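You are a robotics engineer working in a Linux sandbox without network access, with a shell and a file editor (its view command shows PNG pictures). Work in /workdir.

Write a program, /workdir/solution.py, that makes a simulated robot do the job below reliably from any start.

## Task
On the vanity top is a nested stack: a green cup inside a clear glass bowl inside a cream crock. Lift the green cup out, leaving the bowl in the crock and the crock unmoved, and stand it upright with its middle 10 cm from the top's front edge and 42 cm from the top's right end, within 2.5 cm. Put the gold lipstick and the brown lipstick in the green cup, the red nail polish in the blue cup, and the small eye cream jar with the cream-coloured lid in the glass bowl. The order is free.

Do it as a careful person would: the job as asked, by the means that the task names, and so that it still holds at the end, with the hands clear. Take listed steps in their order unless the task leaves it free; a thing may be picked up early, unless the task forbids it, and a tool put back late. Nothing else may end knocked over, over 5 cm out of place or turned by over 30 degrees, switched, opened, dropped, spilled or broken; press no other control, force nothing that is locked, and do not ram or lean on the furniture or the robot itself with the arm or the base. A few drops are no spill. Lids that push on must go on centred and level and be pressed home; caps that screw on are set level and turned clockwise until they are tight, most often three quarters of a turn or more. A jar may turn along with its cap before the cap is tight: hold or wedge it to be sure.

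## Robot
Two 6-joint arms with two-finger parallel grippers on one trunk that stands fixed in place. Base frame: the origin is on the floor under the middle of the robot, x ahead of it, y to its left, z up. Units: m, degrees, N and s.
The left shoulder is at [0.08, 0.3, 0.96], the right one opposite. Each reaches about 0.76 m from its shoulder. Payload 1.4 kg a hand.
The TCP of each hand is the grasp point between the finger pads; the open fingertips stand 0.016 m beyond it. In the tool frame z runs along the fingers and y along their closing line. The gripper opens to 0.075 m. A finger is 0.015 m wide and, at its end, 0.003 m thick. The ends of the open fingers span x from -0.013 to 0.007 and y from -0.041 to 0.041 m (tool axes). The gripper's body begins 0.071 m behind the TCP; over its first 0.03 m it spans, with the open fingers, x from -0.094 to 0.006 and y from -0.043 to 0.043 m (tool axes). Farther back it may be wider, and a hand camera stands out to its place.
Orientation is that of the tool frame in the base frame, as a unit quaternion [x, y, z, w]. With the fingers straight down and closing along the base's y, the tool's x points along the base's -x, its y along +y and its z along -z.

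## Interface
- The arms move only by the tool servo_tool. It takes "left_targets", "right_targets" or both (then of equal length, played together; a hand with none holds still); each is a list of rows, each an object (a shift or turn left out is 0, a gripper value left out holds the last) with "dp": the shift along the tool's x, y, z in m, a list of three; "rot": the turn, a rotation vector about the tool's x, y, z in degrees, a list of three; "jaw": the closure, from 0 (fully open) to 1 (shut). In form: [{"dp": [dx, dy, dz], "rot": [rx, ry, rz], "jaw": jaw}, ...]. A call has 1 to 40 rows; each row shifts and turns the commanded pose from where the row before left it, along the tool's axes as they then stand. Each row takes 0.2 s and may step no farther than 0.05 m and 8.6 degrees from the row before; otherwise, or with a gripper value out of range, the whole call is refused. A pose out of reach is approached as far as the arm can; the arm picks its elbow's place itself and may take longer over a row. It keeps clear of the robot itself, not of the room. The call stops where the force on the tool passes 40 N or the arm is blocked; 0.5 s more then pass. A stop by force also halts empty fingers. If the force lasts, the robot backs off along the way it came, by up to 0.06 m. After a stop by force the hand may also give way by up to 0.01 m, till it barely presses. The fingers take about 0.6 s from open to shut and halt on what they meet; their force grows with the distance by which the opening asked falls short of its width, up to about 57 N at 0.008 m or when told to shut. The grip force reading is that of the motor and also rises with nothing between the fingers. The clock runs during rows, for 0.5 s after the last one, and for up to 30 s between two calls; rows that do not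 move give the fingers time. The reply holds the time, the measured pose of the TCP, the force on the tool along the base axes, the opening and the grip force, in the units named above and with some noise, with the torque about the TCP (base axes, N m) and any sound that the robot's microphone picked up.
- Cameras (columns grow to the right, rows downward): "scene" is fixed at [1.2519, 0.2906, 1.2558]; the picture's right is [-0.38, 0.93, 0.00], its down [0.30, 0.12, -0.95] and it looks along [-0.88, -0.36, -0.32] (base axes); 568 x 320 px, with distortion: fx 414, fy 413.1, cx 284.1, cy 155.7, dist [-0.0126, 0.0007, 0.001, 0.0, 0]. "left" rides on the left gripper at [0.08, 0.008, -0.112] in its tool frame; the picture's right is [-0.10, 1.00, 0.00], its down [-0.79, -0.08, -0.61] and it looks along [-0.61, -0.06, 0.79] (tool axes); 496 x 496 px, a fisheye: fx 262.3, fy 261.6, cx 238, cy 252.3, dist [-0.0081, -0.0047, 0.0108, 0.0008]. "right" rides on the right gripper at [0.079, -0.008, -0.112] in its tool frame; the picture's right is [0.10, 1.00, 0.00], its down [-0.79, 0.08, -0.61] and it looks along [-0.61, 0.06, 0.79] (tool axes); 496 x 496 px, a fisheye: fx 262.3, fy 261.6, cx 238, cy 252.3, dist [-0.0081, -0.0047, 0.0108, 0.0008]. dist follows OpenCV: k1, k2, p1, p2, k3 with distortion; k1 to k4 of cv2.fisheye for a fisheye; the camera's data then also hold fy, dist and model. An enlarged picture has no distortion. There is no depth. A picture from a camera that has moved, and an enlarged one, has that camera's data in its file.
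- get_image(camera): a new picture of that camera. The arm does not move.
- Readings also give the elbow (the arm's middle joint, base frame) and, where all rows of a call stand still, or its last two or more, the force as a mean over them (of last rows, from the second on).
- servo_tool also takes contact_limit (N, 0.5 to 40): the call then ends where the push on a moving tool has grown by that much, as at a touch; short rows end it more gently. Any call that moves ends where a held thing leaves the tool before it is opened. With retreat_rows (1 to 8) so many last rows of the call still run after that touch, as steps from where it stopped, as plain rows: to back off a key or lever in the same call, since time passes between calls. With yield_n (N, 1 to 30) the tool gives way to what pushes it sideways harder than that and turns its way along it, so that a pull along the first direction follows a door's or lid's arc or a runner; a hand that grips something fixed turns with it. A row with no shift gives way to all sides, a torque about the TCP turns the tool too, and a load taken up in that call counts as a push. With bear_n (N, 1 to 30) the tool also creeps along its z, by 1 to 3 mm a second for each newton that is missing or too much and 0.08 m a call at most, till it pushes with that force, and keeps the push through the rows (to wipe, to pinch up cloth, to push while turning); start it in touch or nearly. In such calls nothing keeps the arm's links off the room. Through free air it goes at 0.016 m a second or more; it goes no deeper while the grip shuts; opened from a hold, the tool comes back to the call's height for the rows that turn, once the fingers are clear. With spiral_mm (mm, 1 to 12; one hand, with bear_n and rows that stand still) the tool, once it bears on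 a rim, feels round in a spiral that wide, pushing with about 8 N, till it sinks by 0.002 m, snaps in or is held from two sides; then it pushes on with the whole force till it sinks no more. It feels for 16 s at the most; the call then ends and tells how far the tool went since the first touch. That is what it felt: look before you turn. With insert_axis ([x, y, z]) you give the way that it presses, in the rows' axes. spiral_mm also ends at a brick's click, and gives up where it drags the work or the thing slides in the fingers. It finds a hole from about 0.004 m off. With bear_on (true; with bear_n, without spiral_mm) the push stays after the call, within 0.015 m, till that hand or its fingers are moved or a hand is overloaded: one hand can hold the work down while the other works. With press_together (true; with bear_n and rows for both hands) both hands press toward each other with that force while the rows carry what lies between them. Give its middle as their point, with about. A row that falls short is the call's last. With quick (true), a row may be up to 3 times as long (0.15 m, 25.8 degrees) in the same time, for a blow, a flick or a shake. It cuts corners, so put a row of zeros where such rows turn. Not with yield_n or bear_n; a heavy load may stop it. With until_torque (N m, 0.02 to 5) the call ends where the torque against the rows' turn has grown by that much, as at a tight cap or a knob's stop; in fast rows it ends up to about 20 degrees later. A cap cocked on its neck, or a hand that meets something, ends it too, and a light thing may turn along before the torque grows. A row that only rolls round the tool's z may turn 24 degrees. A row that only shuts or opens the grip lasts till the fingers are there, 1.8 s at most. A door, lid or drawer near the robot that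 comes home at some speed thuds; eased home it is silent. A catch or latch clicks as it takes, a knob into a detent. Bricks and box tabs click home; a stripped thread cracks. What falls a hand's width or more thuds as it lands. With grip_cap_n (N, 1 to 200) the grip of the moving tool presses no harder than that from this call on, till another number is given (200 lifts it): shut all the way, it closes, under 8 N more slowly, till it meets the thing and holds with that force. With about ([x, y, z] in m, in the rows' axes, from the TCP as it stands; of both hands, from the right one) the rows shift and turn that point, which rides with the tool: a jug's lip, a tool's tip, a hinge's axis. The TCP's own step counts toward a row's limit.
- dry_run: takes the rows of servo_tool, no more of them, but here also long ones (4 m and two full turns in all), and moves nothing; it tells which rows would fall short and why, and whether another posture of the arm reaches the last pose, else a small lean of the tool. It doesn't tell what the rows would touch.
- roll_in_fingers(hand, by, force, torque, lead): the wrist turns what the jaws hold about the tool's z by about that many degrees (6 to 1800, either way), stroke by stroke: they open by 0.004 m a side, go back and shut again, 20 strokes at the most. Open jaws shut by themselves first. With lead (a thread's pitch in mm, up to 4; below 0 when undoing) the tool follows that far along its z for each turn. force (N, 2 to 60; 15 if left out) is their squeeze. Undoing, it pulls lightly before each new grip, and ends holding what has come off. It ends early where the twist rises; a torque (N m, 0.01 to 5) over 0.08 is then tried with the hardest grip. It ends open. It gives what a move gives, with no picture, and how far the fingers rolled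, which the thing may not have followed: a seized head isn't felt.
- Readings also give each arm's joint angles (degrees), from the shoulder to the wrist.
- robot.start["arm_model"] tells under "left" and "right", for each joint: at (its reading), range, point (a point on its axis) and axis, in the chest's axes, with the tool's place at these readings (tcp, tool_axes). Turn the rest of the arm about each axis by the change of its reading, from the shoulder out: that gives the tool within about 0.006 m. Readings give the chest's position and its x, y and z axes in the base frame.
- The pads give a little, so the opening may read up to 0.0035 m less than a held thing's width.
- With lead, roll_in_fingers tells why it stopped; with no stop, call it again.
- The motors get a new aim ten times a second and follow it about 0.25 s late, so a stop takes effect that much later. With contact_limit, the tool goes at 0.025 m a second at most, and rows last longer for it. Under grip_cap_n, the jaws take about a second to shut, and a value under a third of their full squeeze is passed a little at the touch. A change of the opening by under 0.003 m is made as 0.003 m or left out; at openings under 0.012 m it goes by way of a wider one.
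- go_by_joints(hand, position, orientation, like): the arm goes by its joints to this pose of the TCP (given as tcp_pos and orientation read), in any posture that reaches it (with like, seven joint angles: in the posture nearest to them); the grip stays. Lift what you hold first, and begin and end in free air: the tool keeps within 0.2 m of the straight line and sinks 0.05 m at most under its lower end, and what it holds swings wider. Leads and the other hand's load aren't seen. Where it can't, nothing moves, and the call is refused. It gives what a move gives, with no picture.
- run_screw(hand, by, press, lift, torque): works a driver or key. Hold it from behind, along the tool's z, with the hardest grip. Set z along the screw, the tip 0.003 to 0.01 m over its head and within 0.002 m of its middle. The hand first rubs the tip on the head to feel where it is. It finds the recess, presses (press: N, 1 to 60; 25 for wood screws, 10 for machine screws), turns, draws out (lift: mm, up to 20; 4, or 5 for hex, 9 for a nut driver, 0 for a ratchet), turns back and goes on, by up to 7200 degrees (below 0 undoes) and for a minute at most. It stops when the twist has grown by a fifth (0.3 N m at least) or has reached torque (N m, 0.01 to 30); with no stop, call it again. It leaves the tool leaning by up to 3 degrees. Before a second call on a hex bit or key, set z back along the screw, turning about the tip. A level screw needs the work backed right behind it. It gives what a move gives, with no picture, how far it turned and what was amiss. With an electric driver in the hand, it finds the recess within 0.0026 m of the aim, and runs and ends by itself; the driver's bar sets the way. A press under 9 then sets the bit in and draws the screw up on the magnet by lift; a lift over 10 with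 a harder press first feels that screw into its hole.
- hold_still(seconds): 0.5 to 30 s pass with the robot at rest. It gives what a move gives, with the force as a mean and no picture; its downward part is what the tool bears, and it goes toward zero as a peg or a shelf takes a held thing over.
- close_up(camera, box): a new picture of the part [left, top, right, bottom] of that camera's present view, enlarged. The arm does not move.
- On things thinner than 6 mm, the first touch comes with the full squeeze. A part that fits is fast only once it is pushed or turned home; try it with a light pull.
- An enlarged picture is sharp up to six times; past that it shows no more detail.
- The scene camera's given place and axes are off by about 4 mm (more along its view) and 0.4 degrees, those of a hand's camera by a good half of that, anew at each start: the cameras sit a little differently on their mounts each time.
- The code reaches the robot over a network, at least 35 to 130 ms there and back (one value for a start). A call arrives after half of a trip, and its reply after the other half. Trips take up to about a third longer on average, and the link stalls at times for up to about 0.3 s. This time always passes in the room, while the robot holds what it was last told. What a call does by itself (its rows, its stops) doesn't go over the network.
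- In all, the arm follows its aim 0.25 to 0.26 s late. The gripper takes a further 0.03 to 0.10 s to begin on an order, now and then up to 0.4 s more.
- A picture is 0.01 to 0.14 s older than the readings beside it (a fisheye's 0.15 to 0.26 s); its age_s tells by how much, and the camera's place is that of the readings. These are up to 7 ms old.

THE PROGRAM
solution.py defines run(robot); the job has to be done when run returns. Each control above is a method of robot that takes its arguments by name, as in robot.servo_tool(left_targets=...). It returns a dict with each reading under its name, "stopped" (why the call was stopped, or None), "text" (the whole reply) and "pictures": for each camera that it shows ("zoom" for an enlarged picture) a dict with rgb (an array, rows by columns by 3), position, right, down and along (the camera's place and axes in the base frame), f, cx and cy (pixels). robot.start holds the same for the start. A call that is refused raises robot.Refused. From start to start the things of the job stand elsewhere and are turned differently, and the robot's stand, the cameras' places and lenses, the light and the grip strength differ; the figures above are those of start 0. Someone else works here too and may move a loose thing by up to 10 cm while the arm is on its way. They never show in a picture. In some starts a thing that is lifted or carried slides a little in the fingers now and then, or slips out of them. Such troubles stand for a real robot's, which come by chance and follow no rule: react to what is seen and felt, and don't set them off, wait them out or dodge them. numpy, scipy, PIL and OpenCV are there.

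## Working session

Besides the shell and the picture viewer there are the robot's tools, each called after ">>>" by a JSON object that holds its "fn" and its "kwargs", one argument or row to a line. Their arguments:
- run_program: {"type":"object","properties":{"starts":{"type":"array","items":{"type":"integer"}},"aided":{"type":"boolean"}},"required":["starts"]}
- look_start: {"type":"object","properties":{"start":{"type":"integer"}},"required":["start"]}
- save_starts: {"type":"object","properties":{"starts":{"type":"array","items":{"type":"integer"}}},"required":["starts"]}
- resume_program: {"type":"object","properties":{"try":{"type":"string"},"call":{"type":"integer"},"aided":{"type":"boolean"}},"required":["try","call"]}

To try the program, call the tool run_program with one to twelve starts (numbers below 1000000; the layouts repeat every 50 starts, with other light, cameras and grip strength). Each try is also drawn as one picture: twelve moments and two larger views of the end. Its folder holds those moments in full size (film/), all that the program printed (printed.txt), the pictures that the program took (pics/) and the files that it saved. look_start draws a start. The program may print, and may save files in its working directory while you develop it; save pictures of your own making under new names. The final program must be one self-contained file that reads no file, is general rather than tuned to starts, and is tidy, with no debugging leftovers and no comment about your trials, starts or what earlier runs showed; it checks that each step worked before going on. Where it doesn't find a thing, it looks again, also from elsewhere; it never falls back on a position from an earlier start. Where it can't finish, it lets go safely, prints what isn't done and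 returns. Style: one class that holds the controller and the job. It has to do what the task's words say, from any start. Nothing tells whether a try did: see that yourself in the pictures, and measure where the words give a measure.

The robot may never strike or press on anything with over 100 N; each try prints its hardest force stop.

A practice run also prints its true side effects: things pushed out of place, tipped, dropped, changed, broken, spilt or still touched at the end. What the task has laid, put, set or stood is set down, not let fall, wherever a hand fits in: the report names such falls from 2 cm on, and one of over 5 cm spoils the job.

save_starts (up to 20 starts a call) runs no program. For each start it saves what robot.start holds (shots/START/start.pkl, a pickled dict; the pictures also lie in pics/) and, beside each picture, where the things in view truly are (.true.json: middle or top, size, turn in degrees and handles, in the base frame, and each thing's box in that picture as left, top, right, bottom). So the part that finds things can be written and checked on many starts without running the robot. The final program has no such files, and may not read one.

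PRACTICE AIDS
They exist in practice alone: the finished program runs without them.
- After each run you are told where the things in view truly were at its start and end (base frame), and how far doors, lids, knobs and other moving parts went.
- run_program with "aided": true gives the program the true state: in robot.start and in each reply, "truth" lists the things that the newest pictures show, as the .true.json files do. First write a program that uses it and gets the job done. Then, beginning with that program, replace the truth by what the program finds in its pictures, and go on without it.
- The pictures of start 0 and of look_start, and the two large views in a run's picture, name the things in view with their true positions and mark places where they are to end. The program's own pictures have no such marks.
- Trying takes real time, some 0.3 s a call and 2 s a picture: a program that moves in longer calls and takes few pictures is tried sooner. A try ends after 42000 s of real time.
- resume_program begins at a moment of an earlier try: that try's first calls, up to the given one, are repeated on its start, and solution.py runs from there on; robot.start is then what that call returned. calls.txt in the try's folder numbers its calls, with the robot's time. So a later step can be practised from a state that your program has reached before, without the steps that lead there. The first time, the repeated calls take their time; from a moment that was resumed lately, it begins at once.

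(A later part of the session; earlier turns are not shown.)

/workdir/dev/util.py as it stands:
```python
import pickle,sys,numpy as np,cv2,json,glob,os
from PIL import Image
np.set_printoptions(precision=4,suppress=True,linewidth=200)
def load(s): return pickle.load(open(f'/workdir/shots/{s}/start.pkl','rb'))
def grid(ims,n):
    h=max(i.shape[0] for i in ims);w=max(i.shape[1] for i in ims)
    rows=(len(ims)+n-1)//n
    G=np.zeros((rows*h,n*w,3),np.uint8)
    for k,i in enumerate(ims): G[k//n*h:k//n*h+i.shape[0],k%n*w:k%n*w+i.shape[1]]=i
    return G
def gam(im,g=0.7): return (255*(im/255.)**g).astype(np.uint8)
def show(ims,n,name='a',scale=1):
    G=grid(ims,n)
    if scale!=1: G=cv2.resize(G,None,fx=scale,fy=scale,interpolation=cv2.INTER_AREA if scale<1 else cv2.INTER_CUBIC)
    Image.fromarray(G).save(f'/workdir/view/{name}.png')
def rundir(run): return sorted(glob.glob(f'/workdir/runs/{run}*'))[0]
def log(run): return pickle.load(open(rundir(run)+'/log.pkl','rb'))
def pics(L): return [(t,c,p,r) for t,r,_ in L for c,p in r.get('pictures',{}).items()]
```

>>> {"fn": "run_program", "kwargs": {
  "starts": [60,68,77,79,82,85,73,84]
}}

```text
start 60: the program ran to its end; ended at 503 s after 212 calls; force stops 0; side effects: none; picture: runs/022_start60/film.png
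truly, at the start (base frame, m): tumbler middle [0.707, -0.028, 0.92], turned -135.0 degrees; right vanity top top [0.714, 0.007, 0.86], turned -135.0 degrees; eye cream jar middle [0.594, 0.057, 0.878], turned -135.0 degrees; glass blending bowl middle [0.707, -0.028, 0.892], turned -135.0 degrees; lipstick middle [0.636, 0.127, 0.893], turned -135.0 degrees; nail polish bottle middle [0.46, -0.049, 0.878], turned -135.0 degrees; rinse cup middle [0.571, -0.141, 0.908], turned -171.0 degrees; lipstick middle [0.516, 0.007, 0.893], turned -135.0 degrees; nail polish cap middle [0.46, -0.05, 0.913], turned -135.0 degrees; lipstick cap middle [0.636, 0.127, 0.91], turned -135.0 degrees; eye cream jar lid middle [0.594, 0.057, 0.893], turned -135.0 degrees; lipstick cap middle [0.516, 0.007, 0.91], turned -135.0 degrees; right vanity drawer middle [0.638, -0.034, 0.705], slid to 0.0 (shut 0.0, open 0.328); salt crock middle [0.707, -0.028, 0.898], turned -135.0 degrees; right tip-out tray middle [0.805, 0.348, 0.717], turned to -0.0 degrees (shut 0.0, open 40.0)
truly, at the end (base frame, m): tumbler middle [0.738, 0.187, 0.908], turned -123.0 degrees; right vanity top top [0.714, 0.007, 0.86], turned -135.0 degrees; eye cream jar middle [0.706, -0.027, 0.899], turned -147.0 degrees; glass blending bowl middle [0.707, -0.028, 0.891], turned -135.0 degrees; rinse cup middle [0.571, -0.14, 0.908], turned -171.0 degrees; lipstick middle [0.719, 0.18, 0.938], turned 93.0 degrees; folded bath towel middle [0.461, -0.815, 1.064], turned -136.0 degrees; folded bath towel middle [0.457, -0.81, 1.161], turned -133.0 degrees
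truly, parts that move: right vanity drawer slides from 0 (shut) to 328 (open) mm: 0 at the start, 0 to 0 on the way, 0 at the end; right tip-out tray turns from 0 (shut) to 40 (open) degrees: -0 at the start, -0 to -0 on the way, -0 at the end; room spray button slides from 0 (shut) to 3 (open) mm: -0 at the start, -0 to -0 on the way, -0 at the end; detangler spray button slides from 0 (shut) to 6 (open) mm: -0 at the start, -0 to -0 on the way, -0 at the end; curl mist spray button slides from 0 (shut) to 6 (open) mm: -0 at the start, -0 to -0 on the way, -0 at the end
Mishap: the green cup is not where it was.
Mishap: the left arm stopped: stopped in row 4 (left hand): the held thing left the tool; the commanded pose is now the measured one.
Mishap: the left arm stopped: stopped in row 7 (left hand): the held thing left the tool; the commanded pose is now the measured one.

start 68: the program ran to its end; ended at 614 s after 286 calls; force stops 0; side effects: none; picture: runs/022_start68/film.png
truly, at the start (base frame, m): tumbler middle [0.707, -0.028, 0.92], turned -135.0 degrees; right vanity top top [0.714, 0.007, 0.86], turned -135.0 degrees; eye cream jar middle [0.594, 0.057, 0.878], turned -135.0 degrees; glass blending bowl middle [0.707, -0.028, 0.892], turned -135.0 degrees; lipstick middle [0.636, 0.127, 0.893], turned -135.0 degrees; nail polish bottle middle [0.46, -0.049, 0.878], turned -135.0 degrees; rinse cup middle [0.567, -0.127, 0.908], turned -129.0 degrees; lipstick middle [0.516, 0.007, 0.893], turned -135.0 degrees; nail polish cap middle [0.46, -0.05, 0.913], turned -135.0 degrees; lipstick cap middle [0.636, 0.127, 0.91], turned -135.0 degrees; eye cream jar lid middle [0.594, 0.057, 0.893], turned -135.0 degrees; lipstick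 cap middle [0.516, 0.007, 0.91], turned -135.0 degrees; right vanity drawer middle [0.638, -0.034, 0.705], slid to 0.0 (shut 0.0, open 0.328); salt crock middle [0.707, -0.028, 0.898], turned -135.0 degrees; right tip-out tray middle [0.805, 0.348, 0.717], turned to -0.0 degrees (shut 0.0, open 40.0)
truly, at the end (base frame, m): tumbler middle [0.733, 0.183, 0.908], turned -125.0 degrees; right vanity top top [0.714, 0.007, 0.86], turned -135.0 degrees; eye cream jar middle [0.705, -0.029, 0.896], turned -155.0 degrees; glass blending bowl middle [0.707, -0.028, 0.891], turned -135.0 degrees; nail polish bottle middle [0.559, -0.135, 0.882], turned 121.0 degrees; rinse cup middle [0.568, -0.128, 0.908], turned -129.0 degrees; nail polish cap middle [0.559, -0.135, 0.917], turned 121.0 degrees; lipstick cap middle [0.716, 0.177, 0.941], turned -129.0 degrees; folded bath towel middle [0.461, -0.815, 1.064], turned -136.0 degrees; folded bath towel middle [0.457, -0.81, 1.161], turned -133.0 degrees
truly, parts that move: right vanity drawer slides from 0 (shut) to 328 (open) mm: 0 at the start, 0 to 0 on the way, 0 at the end; right tip-out tray turns from 0 (shut) to 40 (open) degrees: -0 at the start, -0 to -0 on the way, -0 at the end; room spray button slides from 0 (shut) to 3 (open) mm: -0 at the start, -0 to -0 on the way, -0 at the end; detangler spray button slides from 0 (shut) to 6 (open) mm: -0 at the start, -0 to -0 on the way, -0 at the end; curl mist spray button slides from 0 (shut) to 6 (open) mm: -0 at the start, -0 to -0 on the way, -0 at the end
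Mishap: the right arm stopped: stopped in row 4 (right hand): the held thing left the tool; the commanded pose is now the measured one.
Mishap: something is in the way of the right hand.
Mishap: something is in the way of the right hand.
Mishap: no way down.
Mishap: no way down.
Mishap: no way down.

start 77: the program ran to its end; ended at 328 s after 129 calls; force stops 0; side effects: none; picture: runs/022_start77/film.png
truly, at the start (base frame, m): tumbler middle [0.601, -0.064, 0.92], turned -135.0 degrees; right vanity top top [0.608, -0.028, 0.86], turned -135.0 degrees; eye cream jar middle [0.488, 0.021, 0.878], turned -135.0 degrees; glass blending bowl middle [0.601, -0.064, 0.892], turned -135.0 degrees; lipstick middle [0.53, 0.092, 0.893], turned -135.0 degrees; nail polish bottle middle [0.354, -0.085, 0.878], turned -135.0 degrees; rinse cup middle [0.439, -0.176, 0.908], turned 141.0 degrees; lipstick middle [0.41, -0.028, 0.893], turned -135.0 degrees; nail polish cap middle [0.354, -0.085, 0.913], turned -135.0 degrees; lipstick cap middle [0.53, 0.092, 0.91], turned -135.0 degrees; lipstick cap middle [0.41, -0.028, 0.91], turned -135.0 degrees; eye cream jar lid middle [0.488, 0.021, 0.893], turned -135.0 degrees; salt crock middle [0.601, -0.064, 0.898], turned -135.0 degrees; right vanity drawer middle [0.532, -0.069, 0.705], slid to 0.0 (shut 0.0, open 0.328); right tip-out tray middle [0.698, 0.313, 0.717], turned to -0.0 degrees (shut 0.0, open 40.0); room spray middle [0.748, -0.284, 0.981], turned -175.0 degrees
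truly, at the end (base frame, m): tumbler middle [0.628, 0.151, 0.908], turned -125.0 degrees; right vanity top top [0.608, -0.028, 0.86], turned -135.0 degrees; eye cream jar middle [0.599, -0.066, 0.898], turned -162.0 degrees; glass blending bowl middle [0.601, -0.064, 0.892], turned -135.0 degrees; lipstick middle [0.636, 0.146, 0.92], turned -119.0 degrees; rinse cup middle [0.439, -0.176, 0.908], turned 141.0 degrees; lipstick cap middle [0.615, 0.168, 0.946], turned -98.0 degrees; lipstick cap middle [0.642, 0.145, 0.936], turned -119.0 degrees; room spray button middle [0.748, -0.284, 1.114], slid to -0.0 (shut 0.0, open 0.003); room spray middle [0.748, -0.284, 0.981], turned -175.0 degrees; eye cream jar lid middle [0.597, -0.069, 0.912], turned -162.0 degrees
truly, parts that move: right vanity drawer slides from 0 (shut) to 328 (open) mm: 0 at the start, 0 to 0 on the way, 0 at the end; right tip-out tray turns from 0 (shut) to 40 (open) degrees: -0 at the start, -0 to -0 on the way, -0 at the end; room spray button slides from 0 (shut) to 3 (open) mm: -0 at the start, -0 to -0 on the way, -0 at the end; detangler spray button slides from 0 (shut) to 6 (open) mm: -0 at the start, -0 to -0 on the way, -0 at the end; curl mist spray button slides from 0 (shut) to 6 (open) mm: -0 at the start, -0 to -0 on the way, -0 at the end

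start 79: the program ran to its end; ended at 340 s after 139 calls; force stops 0; side effects: none; picture: runs/022_start79/film.png
truly, at the start (base frame, m): tumbler middle [0.601, -0.064, 0.92], turned -135.0 degrees; right vanity top top [0.608, -0.028, 0.86], turned -135.0 degrees; eye cream jar middle [0.488, 0.021, 0.878], turned -135.0 degrees; lipstick middle [0.53, 0.092, 0.893], turned -135.0 degrees; nail polish bottle middle [0.354, -0.085, 0.878], turned -135.0 degrees; rinse cup middle [0.437, -0.161, 0.908], turned 6.0 degrees; lipstick middle [0.41, -0.028, 0.893], turned -135.0 degrees; nail polish cap middle [0.354, -0.085, 0.913], turned -135.0 degrees; lipstick cap middle [0.53, 0.092, 0.91], turned -135.0 degrees; lipstick cap middle [0.41, -0.028, 0.91], turned -135.0 degrees; eye cream jar lid middle [0.488, 0.021, 0.893], turned -135.0 degrees; salt crock middle [0.601, -0.064, 0.898], turned -135.0 degrees; right vanity drawer middle [0.532, -0.069, 0.705], slid to 0.0 (shut 0.0, open 0.328); right tip-out tray middle [0.698, 0.313, 0.717], turned to -0.0 degrees (shut 0.0, open 40.0); room spray middle [0.748, -0.284, 0.981], turned -175.0 degrees; detangler spray middle [0.785, -0.222, 0.974], turned -110.0 degrees
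truly, at the end (base frame, m): tumbler middle [0.634, 0.148, 0.908], turned -116.0 degrees; right vanity top top [0.608, -0.028, 0.86], turned -135.0 degrees; eye cream jar middle [0.597, -0.063, 0.899], turned -162.0 degrees; glass blending bowl middle [0.601, -0.064, 0.891], turned -135.0 degrees; lipstick middle [0.642, 0.148, 0.919], turned -135.0 degrees; rinse cup middle [0.431, -0.164, 0.908], turned 6.0 degrees; lipstick cap middle [0.614, 0.156, 0.954], turned -119.0 degrees; lipstick cap middle [0.648, 0.147, 0.935], turned -135.0 degrees; room spray button middle [0.748, -0.284, 1.114], slid to -0.0 (shut 0.0, open 0.003); room spray middle [0.748, -0.284, 0.981], turned -175.0 degrees; eye cream jar lid middle [0.597, -0.063, 0.914], turned -162.0 degrees
truly, parts that move: right vanity drawer slides from 0 (shut) to 328 (open) mm: 0 at the start, 0 to 0 on the way, 0 at the end; right tip-out tray turns from 0 (shut) to 40 (open) degrees: -0 at the start, -0 to -0 on the way, -0 at the end; room spray button slides from 0 (shut) to 3 (open) mm: -0 at the start, -0 to -0 on the way, -0 at the end; detangler spray button slides from 0 (shut) to 6 (open) mm: -0 at the start, -0 to -0 on the way, -0 at the end; curl mist spray button slides from 0 (shut) to 6 (open) mm: -0 at the start, -0 to -0 on the way, -0 at the end

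start 82: the program ran to its end; ended at 324 s after 133 calls; force stops 0; side effects: none; picture: runs/022_start82/film.png
truly, at the start (base frame, m): tumbler middle [0.601, -0.064, 0.92], turned -135.0 degrees; right vanity top top [0.608, -0.028, 0.86], turned -135.0 degrees; eye cream jar middle [0.488, 0.021, 0.878], turned -135.0 degrees; glass blending bowl middle [0.601, -0.064, 0.892], turned -135.0 degrees; lipstick middle [0.53, 0.092, 0.893], turned -135.0 degrees; nail polish bottle middle [0.354, -0.085, 0.878], turned -135.0 degrees; rinse cup middle [0.442, -0.173, 0.908], turned -28.0 degrees; lipstick middle [0.41, -0.028, 0.893], turned -135.0 degrees; nail polish cap middle [0.354, -0.085, 0.913], turned -135.0 degrees; lipstick cap middle [0.53, 0.092, 0.91], turned -135.0 degrees; lipstick cap middle [0.41, -0.028, 0.91], turned -135.0 degrees; eye cream jar lid middle [0.488, 0.021, 0.893], turned -135.0 degrees; salt crock middle [0.601, -0.064, 0.898], turned -135.0 degrees; right vanity drawer middle [0.532, -0.069, 0.705], slid to 0.0 (shut 0.0, open 0.328); right tip-out tray middle [0.698, 0.313, 0.717], turned to -0.0 degrees (shut 0.0, open 40.0); room spray middle [0.748, -0.284, 0.981], turned -175.0 degrees
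truly, at the end (base frame, m): tumbler middle [0.628, 0.15, 0.908], turned -96.0 degrees; glass blending bowl middle [0.601, -0.064, 0.892], turned -135.0 degrees; lipstick middle [0.627, 0.14, 0.92], turned -127.0 degrees; rinse cup middle [0.442, -0.173, 0.908], turned -28.0 degrees; lipstick cap middle [0.612, 0.159, 0.94], turned -136.0 degrees; lipstick cap middle [0.633, 0.136, 0.935], turned -127.0 degrees; room spray button middle [0.748, -0.284, 1.114], slid to -0.0 (shut 0.0, open 0.003); room spray middle [0.748, -0.284, 0.981], turned -175.0 degrees; eye cream jar lid middle [0.601, -0.064, 0.91], turned -162.0 degrees; salt crock middle [0.601, -0.064, 0.898], turned -135.0 degrees
truly, parts that move: right vanity drawer slides from 0 (shut) to 328 (open) mm: 0 at the start, 0 to 0 on the way, 0 at the end; right tip-out tray turns from 0 (shut) to 40 (open) degrees: -0 at the start, -0 to -0 on the way, -0 at the end; room spray button slides from 0 (shut) to 3 (open) mm: -0 at the start, -0 to -0 on the way, -0 at the end; detangler spray button slides from 0 (shut) to 6 (open) mm: -0 at the start, -0 to -0 on the way, -0 at the end; curl mist spray button slides from 0 (shut) to 6 (open) mm: -0 at the start, -0 to -0 on the way, -0 at the end

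start 85: the program ran to its end; ended at 342 s after 139 calls; force stops 0; side effects: none; picture: runs/022_start85/film.png
truly, at the start (base frame, m): tumbler middle [0.601, -0.064, 0.92], turned -135.0 degrees; right vanity top top [0.608, -0.028, 0.86], turned -135.0 degrees; eye cream jar middle [0.488, 0.021, 0.878], turned -135.0 degrees; lipstick middle [0.53, 0.092, 0.893], turned -135.0 degrees; nail polish bottle middle [0.354, -0.085, 0.878], turned -135.0 degrees; rinse cup middle [0.436, -0.173, 0.908], turned 151.0 degrees; lipstick middle [0.41, -0.028, 0.893], turned -135.0 degrees; nail polish cap middle [0.354, -0.085, 0.913], turned -135.0 degrees; lipstick cap middle [0.53, 0.092, 0.91], turned -135.0 degrees; lipstick cap middle [0.41, -0.028, 0.91], turned -135.0 degrees; eye cream jar lid middle [0.488, 0.021, 0.893], turned -135.0 degrees; salt crock middle [0.601, -0.064, 0.898], turned -135.0 degrees; right vanity drawer middle [0.532, -0.069, 0.705], slid to 0.0 (shut 0.0, open 0.328); right tip-out tray middle [0.698, 0.313, 0.717], turned to -0.0 degrees (shut 0.0, open 40.0); room spray middle [0.748, -0.284, 0.981], turned -175.0 degrees; detangler spray middle [0.785, -0.222, 0.974], turned -110.0 degrees
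truly, at the end (base frame, m): tumbler middle [0.634, 0.147, 0.908], turned -115.0 degrees; right vanity top top [0.608, -0.028, 0.86], turned -135.0 degrees; eye cream jar middle [0.599, -0.064, 0.898], turned -161.0 degrees; glass blending bowl middle [0.601, -0.064, 0.891], turned -135.0 degrees; rinse cup middle [0.436, -0.173, 0.908], turned 151.0 degrees; nail polish cap middle [0.445, -0.174, 0.917], turned -154.0 degrees; lipstick cap middle [0.613, 0.153, 0.946], turned -96.0 degrees; lipstick cap middle [0.648, 0.147, 0.934], turned -132.0 degrees; room spray button middle [0.748, -0.284, 1.114], slid to -0.0 (shut 0.0, open 0.003); room spray middle [0.748, -0.284, 0.981], turned -175.0 degrees; eye cream jar lid middle [0.598, -0.063, 0.913], turned -161.0 degrees
truly, parts that move: right vanity drawer slides from 0 (shut) to 328 (open) mm: 0 at the start, 0 to 0 on the way, 0 at the end; right tip-out tray turns from 0 (shut) to 40 (open) degrees: -0 at the start, -0 to -0 on the way, -0 at the end; room spray button slides from 0 (shut) to 3 (open) mm: -0 at the start, -0 to -0 on the way, -0 at the end; detangler spray button slides from 0 (shut) to 6 (open) mm: -0 at the start, -0 to -0 on the way, -0 at the end; curl mist spray button slides from 0 (shut) to 6 (open) mm: -0 at the start, -0 to -0 on the way, -0 at the end

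start 73: the program ran to its end; ended at 522 s after 162 calls; force stops 0; side effects: none; picture: runs/022_start73/film.png
truly, at the start (base frame, m): tumbler middle [0.672, -0.064, 0.92], turned -135.0 degrees; right vanity top top [0.679, -0.028, 0.86], turned -135.0 degrees; eye cream jar middle [0.559, 0.021, 0.878], turned -135.0 degrees; glass blending bowl middle [0.672, -0.064, 0.892], turned -135.0 degrees; lipstick middle [0.601, 0.092, 0.893], turned -135.0 degrees; nail polish bottle middle [0.424, -0.085, 0.878], turned -135.0 degrees; rinse cup middle [0.505, -0.15, 0.908], turned 88.0 degrees; lipstick middle [0.481, -0.028, 0.893], turned -135.0 degrees; nail polish cap middle [0.424, -0.085, 0.913], turned -135.0 degrees; lipstick cap middle [0.481, -0.028, 0.91], turned -135.0 degrees; lipstick cap middle [0.601, 0.092, 0.91], turned -135.0 degrees; eye cream jar lid middle [0.559, 0.021, 0.893], turned -135.0 degrees; right vanity drawer middle [0.603, -0.069, 0.705], slid to 0.0 (shut 0.0, open 0.328); salt crock middle [0.672, -0.064, 0.898], turned -135.0 degrees; right tip-out tray middle [0.769, 0.313, 0.717], turned to -0.0 degrees (shut 0.0, open 40.0); room spray middle [0.819, -0.284, 0.981], turned -175.0 degrees
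truly, at the end (base frame, m): tumbler middle [0.671, -0.065, 0.93], turned -126.0 degrees; right vanity top top [0.679, -0.028, 0.86], turned -135.0 degrees; eye cream jar middle [0.559, 0.021, 0.878], turned -135.0 degrees; glass blending bowl middle [0.672, -0.064, 0.891], turned -135.0 degrees; lipstick middle [0.601, 0.092, 0.893], turned -135.0 degrees; rinse cup middle [0.506, -0.149, 0.908], turned 86.0 degrees; lipstick middle [0.481, -0.028, 0.893], turned -135.0 degrees; nail polish cap middle [0.505, -0.151, 0.917], turned -151.0 degrees; lipstick cap middle [0.481, -0.028, 0.91], turned -135.0 degrees; lipstick cap middle [0.601, 0.092, 0.91], turned -135.0 degrees
truly, parts that move: right vanity drawer slides from 0 (shut) to 328 (open) mm: 0 at the start, 0 to 0 on the way, 0 at the end; right tip-out tray turns from 0 (shut) to 40 (open) degrees: -0 at the start, -0 to -0 on the way, -0 at the end; room spray button slides from 0 (shut) to 3 (open) mm: -0 at the start, -0 to -0 on the way, -0 at the end; detangler spray button slides from 0 (shut) to 6 (open) mm: -0 at the start, -0 to -0 on the way, -0 at the end; curl mist spray button slides from 0 (shut) to 6 (open) mm: -0 at the start, -0 to -0 on the way, -0 at the end
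Mishap: the left arm stopped: stopped in row 12 (left hand): the held thing left the tool; the commanded pose is now the measured one.
Mishap: the green cup is not where it was.
Mishap: no way to carry the green cup.
Mishap: no way to carry the green cup.
Mishap: no way to carry the green cup.
Mishap: no way to carry the green cup.
Not done: the green cup is not at its place.
Not done: the gold lipstick is not in the green cup.
Not done: the brown lipstick is not in the green cup.
Not done: the jar is not in the glass bowl.

start 84: the program ran to its end; ended at 322 s after 137 calls; force stops 0; side effects: none; picture: runs/022_start84/film.png
truly, at the start (base frame, m): tumbler middle [0.672, -0.064, 0.92], turned -135.0 degrees; right vanity top top [0.679, -0.028, 0.86], turned -135.0 degrees; eye cream jar middle [0.559, 0.021, 0.878], turned -135.0 degrees; glass blending bowl middle [0.672, -0.064, 0.892], turned -135.0 degrees; lipstick middle [0.601, 0.092, 0.893], turned -135.0 degrees; nail polish bottle middle [0.424, -0.085, 0.878], turned -135.0 degrees; rinse cup middle [0.518, -0.177, 0.908], turned -172.0 degrees; lipstick middle [0.481, -0.028, 0.893], turned -135.0 degrees; nail polish cap middle [0.424, -0.085, 0.913], turned -135.0 degrees; lipstick cap middle [0.481, -0.028, 0.91], turned -135.0 degrees; lipstick cap middle [0.601, 0.092, 0.91], turned -135.0 degrees; eye cream jar lid middle [0.559, 0.021, 0.893], turned -135.0 degrees; right vanity drawer middle [0.603, -0.069, 0.705], slid to 0.0 (shut 0.0, open 0.328); salt crock middle [0.672, -0.064, 0.898], turned -135.0 degrees; right tip-out tray middle [0.769, 0.313, 0.717], turned to -0.0 degrees (shut 0.0, open 40.0); room spray middle [0.819, -0.284, 0.981], turned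 -175.0 degrees
truly, at the end (base frame, m): tumbler middle [0.7, 0.15, 0.908], turned -128.0 degrees; right vanity top top [0.679, -0.028, 0.86], turned -135.0 degrees; eye cream jar middle [0.67, -0.062, 0.897], turned -159.0 degrees; glass blending bowl middle [0.672, -0.064, 0.891], turned -135.0 degrees; rinse cup middle [0.518, -0.177, 0.908], turned -172.0 degrees; lipstick cap middle [0.683, 0.157, 0.94], turned -126.0 degrees
truly, parts that move: right vanity drawer slides from 0 (shut) to 328 (open) mm: 0 at the start, 0 to 0 on the way, 0 at the end; right tip-out tray turns from 0 (shut) to 40 (open) degrees: -0 at the start, -0 to -0 on the way, -0 at the end; room spray button slides from 0 (shut) to 3 (open) mm: -0 at the start, -0 to -0 on the way, -0 at the end; detangler spray button slides from 0 (shut) to 6 (open) mm: -0 at the start, -0 to -0 on the way, -0 at the end; curl mist spray button slides from 0 (shut) to 6 (open) mm: -0 at the start, -0 to -0 on the way, -0 at the end
```

```bash
cd /workdir; grep -v "^ settle" runs/022_start73/log.txt | cut -c1-250 | awk '/^PLAN green/{f=1} f' | head -60
```

```text
PLAN green cup left 10.9 [66.     0.077  0.     0.    10.   ] 0.6 [ 0.     0.     0.    -0.003  0.   ] 1.1 s
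  drive 36 r err(tool) [1.0, 0.1, 0.2] dq [-49.7, -42.0, 41.8, -8.9, -4.1, 90.5] eq [-0.07, -0.33, 0.47, -0.28, -0.12, -0.04] load 0.0 F [2.2, -0.4, 2.6]
  jaws 37 0.075 -> 0.075 0.1
  drive 38 l err(tool) [1.8, -0.0, 1.2] dq [54.3, 58.8, -34.0, -58.6, 18.6, 14.2] eq [-0.02, 0.31, -0.28, 0.22, -0.04, 0.11] load 0.0 F [-1.2, 0.0, 0.8]
look 11 call 39 left  ok crock:0.8/0.74 green:0.5/0.90 jar:0.2/0.43 ('green cup', [672.6, -66.9]) jump [0.2, 0.3, -6.7]
  drive 40 l err(tool) [1.5, -0.5, 0.5] dq [-0.5, 6.1, -9.3, 0.9, -0.2, -0.0] eq [0.02, 0.11, 0.04, 0.0, -0.1, 0.1] load 0.0 F [-7.0, 3.8, 0.4]
look 12 call 41 left  ok crock:1.0/0.88 green:0.4/0.88 ('green cup', [678.7, -68.4]) jump [-0.0, 0.4, -4.8]
  drive 42 l err(tool) [1.0, -0.3, 0.5] dq [-0.2, 1.9, -4.4, 2.2, -0.1, -0.2] eq [0.01, 0.2, -0.29, 0.29, -0.02, 0.18] load 0.0 F [-7.2, 3.6, -0.9]
  drive 43 l err(tool) [1.0, -0.1, -0.1] dq [-0.5, 11.2, -19.5, 8.0, -0.5, -0.4] eq [-0.01, 0.19, -0.42, 0.54, -0.03, 0.3] load 0.0 F [-6.3, 4.2, -0.9]
  jaws 44 0.0 -> 0.0688 21.5
  drive 45 l err(tool) [28.8, -2.0, 5.3] dq [0.2, -5.7, 5.5, -5.2, 0.9, -0.8] eq [0.13, 0.47, 2.59, 0.65, -0.46, 0.31] load 2.59 F [2.2, -1.0, -2.4]
   !! 46 stopped in row 12 (left hand): the held thing left the tool; the commanded pose is now the measured one ['time: 125.4', 'stopped in row 12 (left hand): the held thing left the tool; the commanded pose is now the measured one']
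MISHAP pick call 46 the left arm stopped: stopped in row 12 (left hand): the held thing left the tool; the commanded pose is now the measured one
  drive 47 l err(tool) [-0.3, -0.0, 0.2] dq [-0.0, -0.0, 0.0, -0.0, -0.0, -0.0] eq [-0.01, 0.05, -0.04, -0.12, -0.0, -0.01] load 0.0 F [-7.9, 4.6, -1.9]
  drive 49 l err(tool) [-1.6, 3.0, 3.3] dq [-17.6, -35.7, 10.5, 47.3, -24.9, 103.6] eq [-0.0, 0.26, 0.25, 0.13, 0.02, -0.27] load 0.0 F [-0.5, 0.2, -0.6]
  jaws 50 0.075 -> 0.075 0.1
look 13 call 51 left  ok crock:1.0/0.81 blue :0.3/1.00 gold :0.3/1.00 brown:0.5/1.00 jar:0.4/0.94  jump [-0.0, 2.5, 10.9]
account 1 [] missing ['green cup'] 0.0 s
  drive 52 l err(tool) [0.9, 1.1, -0.3] dq [-35.6, -33.1, 50.6, 9.3, 6.0, -115.5] eq [-0.2, -0.04, 0.03, 0.15, 0.1, 0.08] load 0.0 F [1.9, 0.2, 0.8]
look 14 call 53 scene  ok crock:1.0/0.82 blue :1.0/0.99 gold :0.7/1.00 brown:1.0/1.00 jar:0.4/0.96 
account 2 [] missing ['green cup'] 0.1 s
  drive 54 l err(tool) [-0.2, 0.2, -0.5] dq [31.3, 55.7, -53.5, -16.3, -33.2, 85.4] eq [0.01, -0.28, 0.36, -0.09, 0.31, -0.02] load 0.0 F [-8.5, 1.6, -1.7]
look 15 call 55 left  ok crock:1.0/0.69 blue :0.3/0.91 gold :0.4/1.00 brown:0.5/0.96 jar:0.7/0.73  jump [1.1, 8.0, -4.2]
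account 3 [] missing ['green cup'] 1.2 s
  drive 56 l err(tool) [0.1, -1.2, -4.5] dq [20.7, -12.8, -0.9, 34.3, 41.0, 34.1] eq [-0.01, 0.31, -1.6, 1.04, 0.03, -0.14] load 0.0 F [-0.3, 0.8, -2.0]
look 16 call 57 left  ok crock:1.0/0.74 blue :0.6/0.97 gold :0.6/1.00 brown:0.6/0.86 jar:0.5/0.88  jump [3.2, -2.6, 2.6]
account 4 [] missing ['green cup'] 0.4 s
  drive 59 l err(tool) [-0.4, 0.6, -1.5] dq [2.3, -1.1, 3.9, -17.0, -9.5, -215.0] eq [-0.0, -0.44, 0.53, -0.37, -0.13, -0.08] load 0.0 F [0.6, -0.2, 0.7]
look 17 call 60 left  ok crock:1.0/0.79 blue :0.6/0.94 gold :0.3/1.00 brown:0.5/0.88 jar:0.4/0.87  jump [1.3, 0.3, 1.7]
account 5 [] missing ['green cup'] 0.4 s
  drive 61 l err(tool) [-2.0, 0.3, 0.8] dq [-53.6, -41.4, 50.6, -1.5, 2.2, 96.0] eq [0.24, 0.1, -0.03, -0.48, 0.44, 0.12] load 0.0 F [2.1, 1.6, 1.4]
  drive 62 r err(tool) [-0.1, 3.9, 0.8] dq [44.0, 45.9, -49.4, 3.3, -6.1, -69.8] eq [0.08, -0.73, 1.59, -0.44, -0.12, -0.18] load 0.0 F [-4.9, -2.7, -4.3]
look 18 call 63 right  ok crock:1.0/0.71 blue :0.9/1.00 gold :0.7/1.00 brown:1.0/0.76 jar:0.7/0.95  jump [0.7, -1.5, -0.4]
account 6 [] missing ['green cup'] 0.6 s
  drive 64 r err(tool) [2.0, -0.1, 1.0] dq [-44.5, -44.9, 47.2, -2.7, 5.7, 69.6] eq [0.08, -0.26, 0.61, -0.22, 0.2, -0.22] load 0.0 F [0.1, 1.1, 0.4]
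  drive 65 l err(tool) [-2.0, 2.2, -0.1] dq [38.9, 62.5, -49.1, -49.0, -2.9, 110.7] eq [-0.2, -0.07, 0.29, 0.23, -0.34, -0.09] load 0.0 F [-7.9, 2.4, -0.4]
look 19 call 66 left  ok crock:1.0/0.71 gold :0.4/0.92  jump [-0.3, 0.3, -3.2]
account 7 [] missing ['green cup'] 0.7 s
  drive 67 l err(tool) [-0.8, 1.4, 1.3] dq [-38.9, -62.5, 48.3, 48.9, 2.7, -111.1] eq [-0.06, 0.42, -0.24, -0.03, 0.28, -0.02] load 0.0 F [2.4, 0.0, 1.0]
look 20 call 68 scene  ok crock:1.0/0.87 blue :1.0/1.00 gold :0.7/1.00 brown:1.0/1.00 jar:0.4/0.96 
account 1 [('green cup', [646.1, -106.6, 860.0], 0, None, [0.69, 0.85])] missing [] 0.1 s
MAP {'crock': [671.1, -63.9], 'green': [646.1, -106.6], 'blue ': [503.1, -149.2], 'gold ': [601.3, 94.8], 'brown': [478.5, -27.1], 'nail ': [501.3, -149.7], 'jar': [557.4, 22.9]} goal [697.7, 151.1]
PLAN green cup left 35.2 [62.     0.077 -0.     0.    10.   ] 0.6 [ 0.     0.     0.    -0.003  0.   ] 1.0 s
  jaws 69 0.075 -> 0.075 0.0
  drive 70 l err(tool) [-29.5, 2.7, -4.2] dq [52.5, 60.6, -39.3, -51.7, -1.7, 4.9] eq [-0.03, -0.83, -1.89, -1.34, 0.22, -0.27] load 0.0 F [-5.4, 3.5, 2.8]
look 21 call 71 left  ok crock:0.5/0.83 green:0.7/0.06 blue :0.4/0.68 ('green cup', [646.2, -106.7]) jump [-1.7, -0.4, -4.8]
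DOUBT ['green cup']
MISHAP pick call 71 the green cup is not where it was
  drive 72 l err(tool) [3.5, 0.5, 0.9] dq [0.0, 1.0, -10.9, 9.9, 0.0, 0.0] eq [-0.05, -0.31, 1.28, -0.84, 0.02, -0.09] load 0.0 F [-5.9, 3.8, -2.3]
  drive 73 l err(tool) [1.5, 1.2, -0.0] dq [-0.8, -19.0, -1.4, 28.5, -9.3, -96.9] eq [-0.16, 0.9, -1.89, 1.15, -0.17, -0.03] load 0.0 F [10.0, -5.4, 6.5]
look 22 call 74 left  ok crock:1.0/0.78 blue :0.2/1.00 brown:0.5/0.71 jar:0.3/0.94  jump [0.5, -0.8, 3.0]
account 1 [] missing ['green cup'] 0.1 s
  drive 75 l err(tool) [-1.8, 0.4, 0.7] dq [-51.4, -42.8, 54.6, 14.9, 10.8, 92.8] eq [-0.05, 0.47, -0.48, 0.07, -0.08, -0.07] load 0.0 F [2.8, 0.3, 1.4]
look 23 call 76 scene  ok crock:1.0/0.87 blue :1.0/1.00 gold :0.7/1.00 brown:0.9/1.00 jar:0.4/1.00 
account 2 [] missing ['green cup'] 0.1 s
  drive 77 l err(tool) [-1.8, -1.1, -0.2] dq [40.8, 42.0, -54.3, -11.2, -5.1, 109.4] eq [-0.33, 0.39, -0.74, 0.37, -0.5, -0.23] load 0.0 F [-0.1, 0.9, -0.6]
look 24 call 78 left  ok crock:1.0/0.83 blue :0.4/0.91 gold :0.3/1.00 brown:0.7/1.00 jar:0.4/0.76  jump [1.7, 1.4, 2.5]
account 3 [] missing ['green cup'] 0.2 s
  drive 79 l err(tool) [-1.6, 1.5, 1.2] dq [12.4, 5.0, 2.1, 11.5, 24.4, 8.4] eq [-0.25, -0.25, 0.73, -0.29, -0.34, -0.46] load 0.0 F [-5.7, 4.2, -1.8]
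look 25 call 80 left  ok crock:1.0/0.77 blue :0.3/1.00 gold :0.4/1.00 brown:0.6/0.86 jar:0.7/0.89  jump [-0.2, -2.1, -0.5]
```

```bash
cd /workdir; grep -v "^ settle\|^  jaws" runs/022_start60/log.txt | cut -c1-220 | grep -B7 -A7 "MISHAP" | grep -v "^look.* ok .*jump.*xxx"
```

```text
  within nail polish [-1.0, -0.8, 4.0] [-24.8, -13.2, 64.1]
MAP {'crock': [705.1, -28.9], 'green': [704.9, -28.1], 'blue ': [565.7, -141.6], 'nail ': [564.2, -142.3], 'gold ': [634.5, 130.9], 'brown': [511.8, 8.5], 'jar': [591.2, 59.6]} goal [731.3, 188.2]
PLAN green cup left 18.2 [78.     0.077  0.     0.    10.   ] 10.3 [ 0.    -6.     0.    -0.003  0.   ] 0.9 s
  drive 38 r err(tool) [0.4, 0.5, 0.5] dq [-47.4, -41.9, 42.4, -10.0, -1.6, 88.1] eq [0.06, 0.01, 0.12, -0.05, -0.01, 0.13] load 0.0 F [2.0, -1.3, 2.3]
  drive 40 l err(tool) [-1.9, -0.6, -1.2] dq [57.6, 68.5, -39.6, -71.3, 46.6, 19.1] eq [0.12, -0.29, 0.44, -0.61, 0.18, -0.02] load 0.0 F [-0.4, -1.1, 2.1]
look 11 call 41 left  FAIL crock:1.0/0.44 green:0.4/0.06 blue :0.2/0.49 gold :0.2/0.03 jar:0.3/0.84 ('green cup', [704.9, -28.1]) jump [0.0, 0.0, 0.0]
look 12 call 41 left ROUGH FAIL crock:1.0/0.33 green:0.3/0.67 blue :0.3/0.51 gold :0.2/0.17 jar:0.3/0.76 ('green cup', [704.9, -28.1]) jump [0.0, 0.0, 0.0]
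MISHAP pick call 41 the green cup is not where it was
  drive 42 l err(tool) [2.5, -0.4, 2.3] dq [4.5, -14.7, 9.5, 6.4, 4.3, 1.8] eq [-0.1, 0.51, -0.22, -0.3, -0.08, -0.15] load 0.0 F [4.5, -4.5, -0.2]
  drive 43 l err(tool) [-0.5, 0.9, 0.2] dq [-18.0, -5.9, -30.7, 66.2, -59.8, -115.2] eq [0.15, 0.23, -0.46, 0.11, 0.25, 0.21] load 0.0 F [5.9, -2.9, 2.8]
look 13 call 44 left  ok crock:1.0/0.62 blue :0.9/0.88 gold :0.3/1.00 brown:0.5/0.93 jar:0.4/0.84  jump [3.0, -3.9, -1.4]
DOUBT ['crock']
account 1 [('crock', [705.3, -25.4, 860.0], 0, None, [0.85, 0.81]), ('green cup', [704.2, -26.6, 872.0], 0, None, [0.59, 0.92])] missing [] 0.4 s
MAP {'crock': [705.3, -25.4], 'green': [704.2, -26.6], 'blue ': [565.7, -140.7], 'nail ': [564.6, -141.6], 'gold ': [634.6, 131.1], 'brown': [510.9, 9.6], 'jar': [590.3, 58.9]} goal [731.4, 188.8]
PLAN green cup left 21.3 [66.     0.077 -0.     0.    10.   ] 0.7 [ 0.     0.     0.    -0.003  0.   ] 0.9 s
--
  drive 103 l err(tool) [1.2, -0.4, 0.1] dq [0.0, 0.0, 0.0, -0.4, -0.3, 0.0] eq [-0.0, 0.08, -0.1, 0.33, -0.15, 0.02] load 0.0 F [-3.0, 2.1, 0.3]
  drive 105 l err(tool) [5.1, 0.6, 1.7] dq [0.1, -1.6, -1.3, 3.4, 0.8, 0.1] eq [-0.12, 0.47, 0.08, 0.13, -0.17, 0.0] load 0.29 F [0.7, 0.4, -3.9]
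  drive 106 l err(tool) [1.1, 0.8, 0.5] dq [0.1, -1.7, -1.6, 2.6, 0.2, -0.0] eq [-0.16, 0.18, -0.19, 0.32, -0.25, 0.01] load 0.39 F [2.2, -0.4, -2.2]
look 29 call 107 left  ok crock:0.6/0.83 green:0.6/0.96 blue :1.0/0.98 jar:0.8/0.89  jump [0.1, 0.3, -1.4]
   hold 1.0 pad [3.1, 77.0] pitch 60.4 y -0.5 centre [515.0, 8.3, 901.2] w 0.0198
 way 10.8 [ 0.     7.    12.     0.015 12.   ]
   !! 108 stopped in row 4 (left hand): the held thing left the tool; the commanded pose is now the measured one ['time: 259.8', 'stopped in row 4 (left hand): the held thing left the tool; the commanded pose is now the 
MISHAP put call 108 the left arm stopped: stopped in row 4 (left hand): the held thing left the tool; the commanded pose is now the measured one
  drive 109 l err(tool) [0.1, 0.6, -0.0] dq [-0.0, -0.0, 0.0, -0.0, -0.0, 0.0] eq [-0.1, 0.01, 0.0, -0.0, -0.11, 0.01] load 0.0 F [-0.4, 0.4, -1.5]
  drive 111 l err(tool) [0.2, 0.8, -0.1] dq [20.5, 28.7, -58.7, 81.8, 42.5, -63.9] eq [-0.13, 0.51, -1.29, 0.83, -0.41, 0.24] load 0.0 F [-3.5, 6.1, -2.4]
look 30 call 113 left  ok crock:1.0/0.61 green:0.7/0.88 blue :0.2/1.00 jar:0.5/0.83  jump [0.3, -2.1, -2.0]
account 1 [('brown lipstick', [524.0, -14.8, 869.2], 92, None, [1.0, 0.97])] missing [] 0.4 s
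MAP {'crock': [708.2, -28.8], 'green': [739.4, 188.0], 'blue ': [568.6, -140.5], 'nail ': [568.0, -140.8], 'gold ': [733.2, 187.6], 'brown': [524.0, -14.8], 'jar': [594.7, 58.5]} goal [735.0, 187.0]
PLAN none brown lipstick
PLAN brown lipstick left 18.5 [130.       0.0146  -0.       0.       0.    ] 22.4 [ 45.    -90.      0.     -0.003   0.   ] 2.0 s
--
  drive 168 l err(tool) [1.0, -0.6, 2.4] dq [0.0, 0.0, 0.0, -0.2, 1.4, 0.0] eq [0.11, 0.3, -0.01, -0.2, 0.15, 0.02] load 0.0 F [1.5, -0.7, 1.8]
  drive 169 l err(tool) [3.0, -0.7, -2.4] dq [-1.1, 3.0, -0.8, -2.0, -2.2, -1.1] eq [0.3, 0.15, -0.68, 1.1, -0.03, -0.01] load 0.0 F [-7.4, 4.8, 0.2]
  drive 170 l err(tool) [3.5, -0.9, -1.0] dq [0.0, 0.0, 0.0, -0.5, 1.0, 0.0] eq [0.1, -0.32, 0.59, 0.07, -0.72, 0.12] load 0.0 F [-0.2, -0.1, 2.0]
  drive 171 l err(tool) [0.2, -1.5, 0.3] dq [0.0, 0.0, 0.0, -0.5, 1.1, 0.0] eq [0.03, 0.22, -0.35, 0.02, -0.25, 0.07] load 0.0 F [-2.5, 2.4, 0.4]
  drive 172 l err(tool) [0.2, -1.3, -0.3] dq [0.0, 0.0, 0.0, 0.2, 0.4, 0.0] eq [0.03, -0.11, 0.17, -0.26, -0.29, 0.11] load 0.0 F [5.1, -3.9, 2.6]
  drive 174 l err(tool) [3.1, 0.9, 4.0] dq [0.7, -6.0, 9.3, -7.4, 2.0, 0.3] eq [0.01, 0.69, -0.31, 0.4, -0.07, 0.3] load 0.39 F [5.9, -5.5, 0.1]
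   !! 175 stopped in row 7 (left hand): the held thing left the tool; the commanded pose is now the measured one ['time: 417.2', 'stopped in row 7 (left hand): the held thing left the tool; the commanded pose is now the 
MISHAP pick call 175 the left arm stopped: stopped in row 7 (left hand): the held thing left the tool; the commanded pose is now the measured one
  drive 176 l err(tool) [0.2, -0.5, -0.9] dq [1.4, 0.2, -22.3, 22.5, 0.6, 1.3] eq [-0.02, -0.34, 0.47, -0.29, -0.29, 0.1] load 0.0 F [-5.0, 6.2, -2.4]
  drive 178 l err(tool) [1.9, -2.8, -2.6] dq [-13.1, -0.6, -1.5, -3.5, -37.4, 44.6] eq [0.13, -0.46, 0.19, -0.55, 0.13, 0.12] load 0.0 F [-1.0, 0.4, -1.0]
look 45 call 180 left  ok crock:0.6/0.66 blue :0.6/0.98  jump [-1.1, 0.2, 0.9]
account 1 [('brown lipstick', [435.5, -39.0, 869.0], 92, None, [1.0, 1.0])] missing [] 0.3 s
MAP {'crock': [707.2, -29.8], 'green': [738.8, 186.6], 'blue ': [568.1, -139.8], 'nail ': [566.1, -140.1], 'gold ': [732.3, 186.9], 'brown': [435.5, -39.0], 'jar': [706.6, -28.1]} goal [736.0, 187.4]
PLAN brown lipstick left 29.5 [ 70.      0.061   3.    -25.      0.   ] 13.1 [ 0.     0.     0.     0.022 13.   ] 3.9 s
  drive 183 l err(tool) [-0.9, -2.7, 1.1] dq [24.5, 3.9, 17.2, 5.8, 37.8, -187.3] eq [0.0, -0.05, 0.32, 0.36, -0.07, 0.33] load 0.0 F [-3.6, 5.3, -1.2]
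```

```bash
cd /workdir/dev; python vv.py 022_start73 12,13,14,15,17,21 3 0.9; cat vv.py | head -30
```

```text
import sys,glob,cv2
from util import *
run=rundir(sys.argv[1]); ks=sys.argv[2].split(',')
ims=[]
for k in ks:
    im=cv2.imread(f'{run}/v{int(k):02d}.jpg')[...,::-1]
    if im.shape[0]==496: im=im[::-1,::-1]
    im=im.copy(); cv2.putText(im,k,(5,20),0,0.7,(255,255,255),2); ims.append(im)
show(ims,min(len(ims),int(sys.argv[3]) if len(sys.argv)>3 else 4),'a',float(sys.argv[4]) if len(sys.argv)>4 else 1)
```

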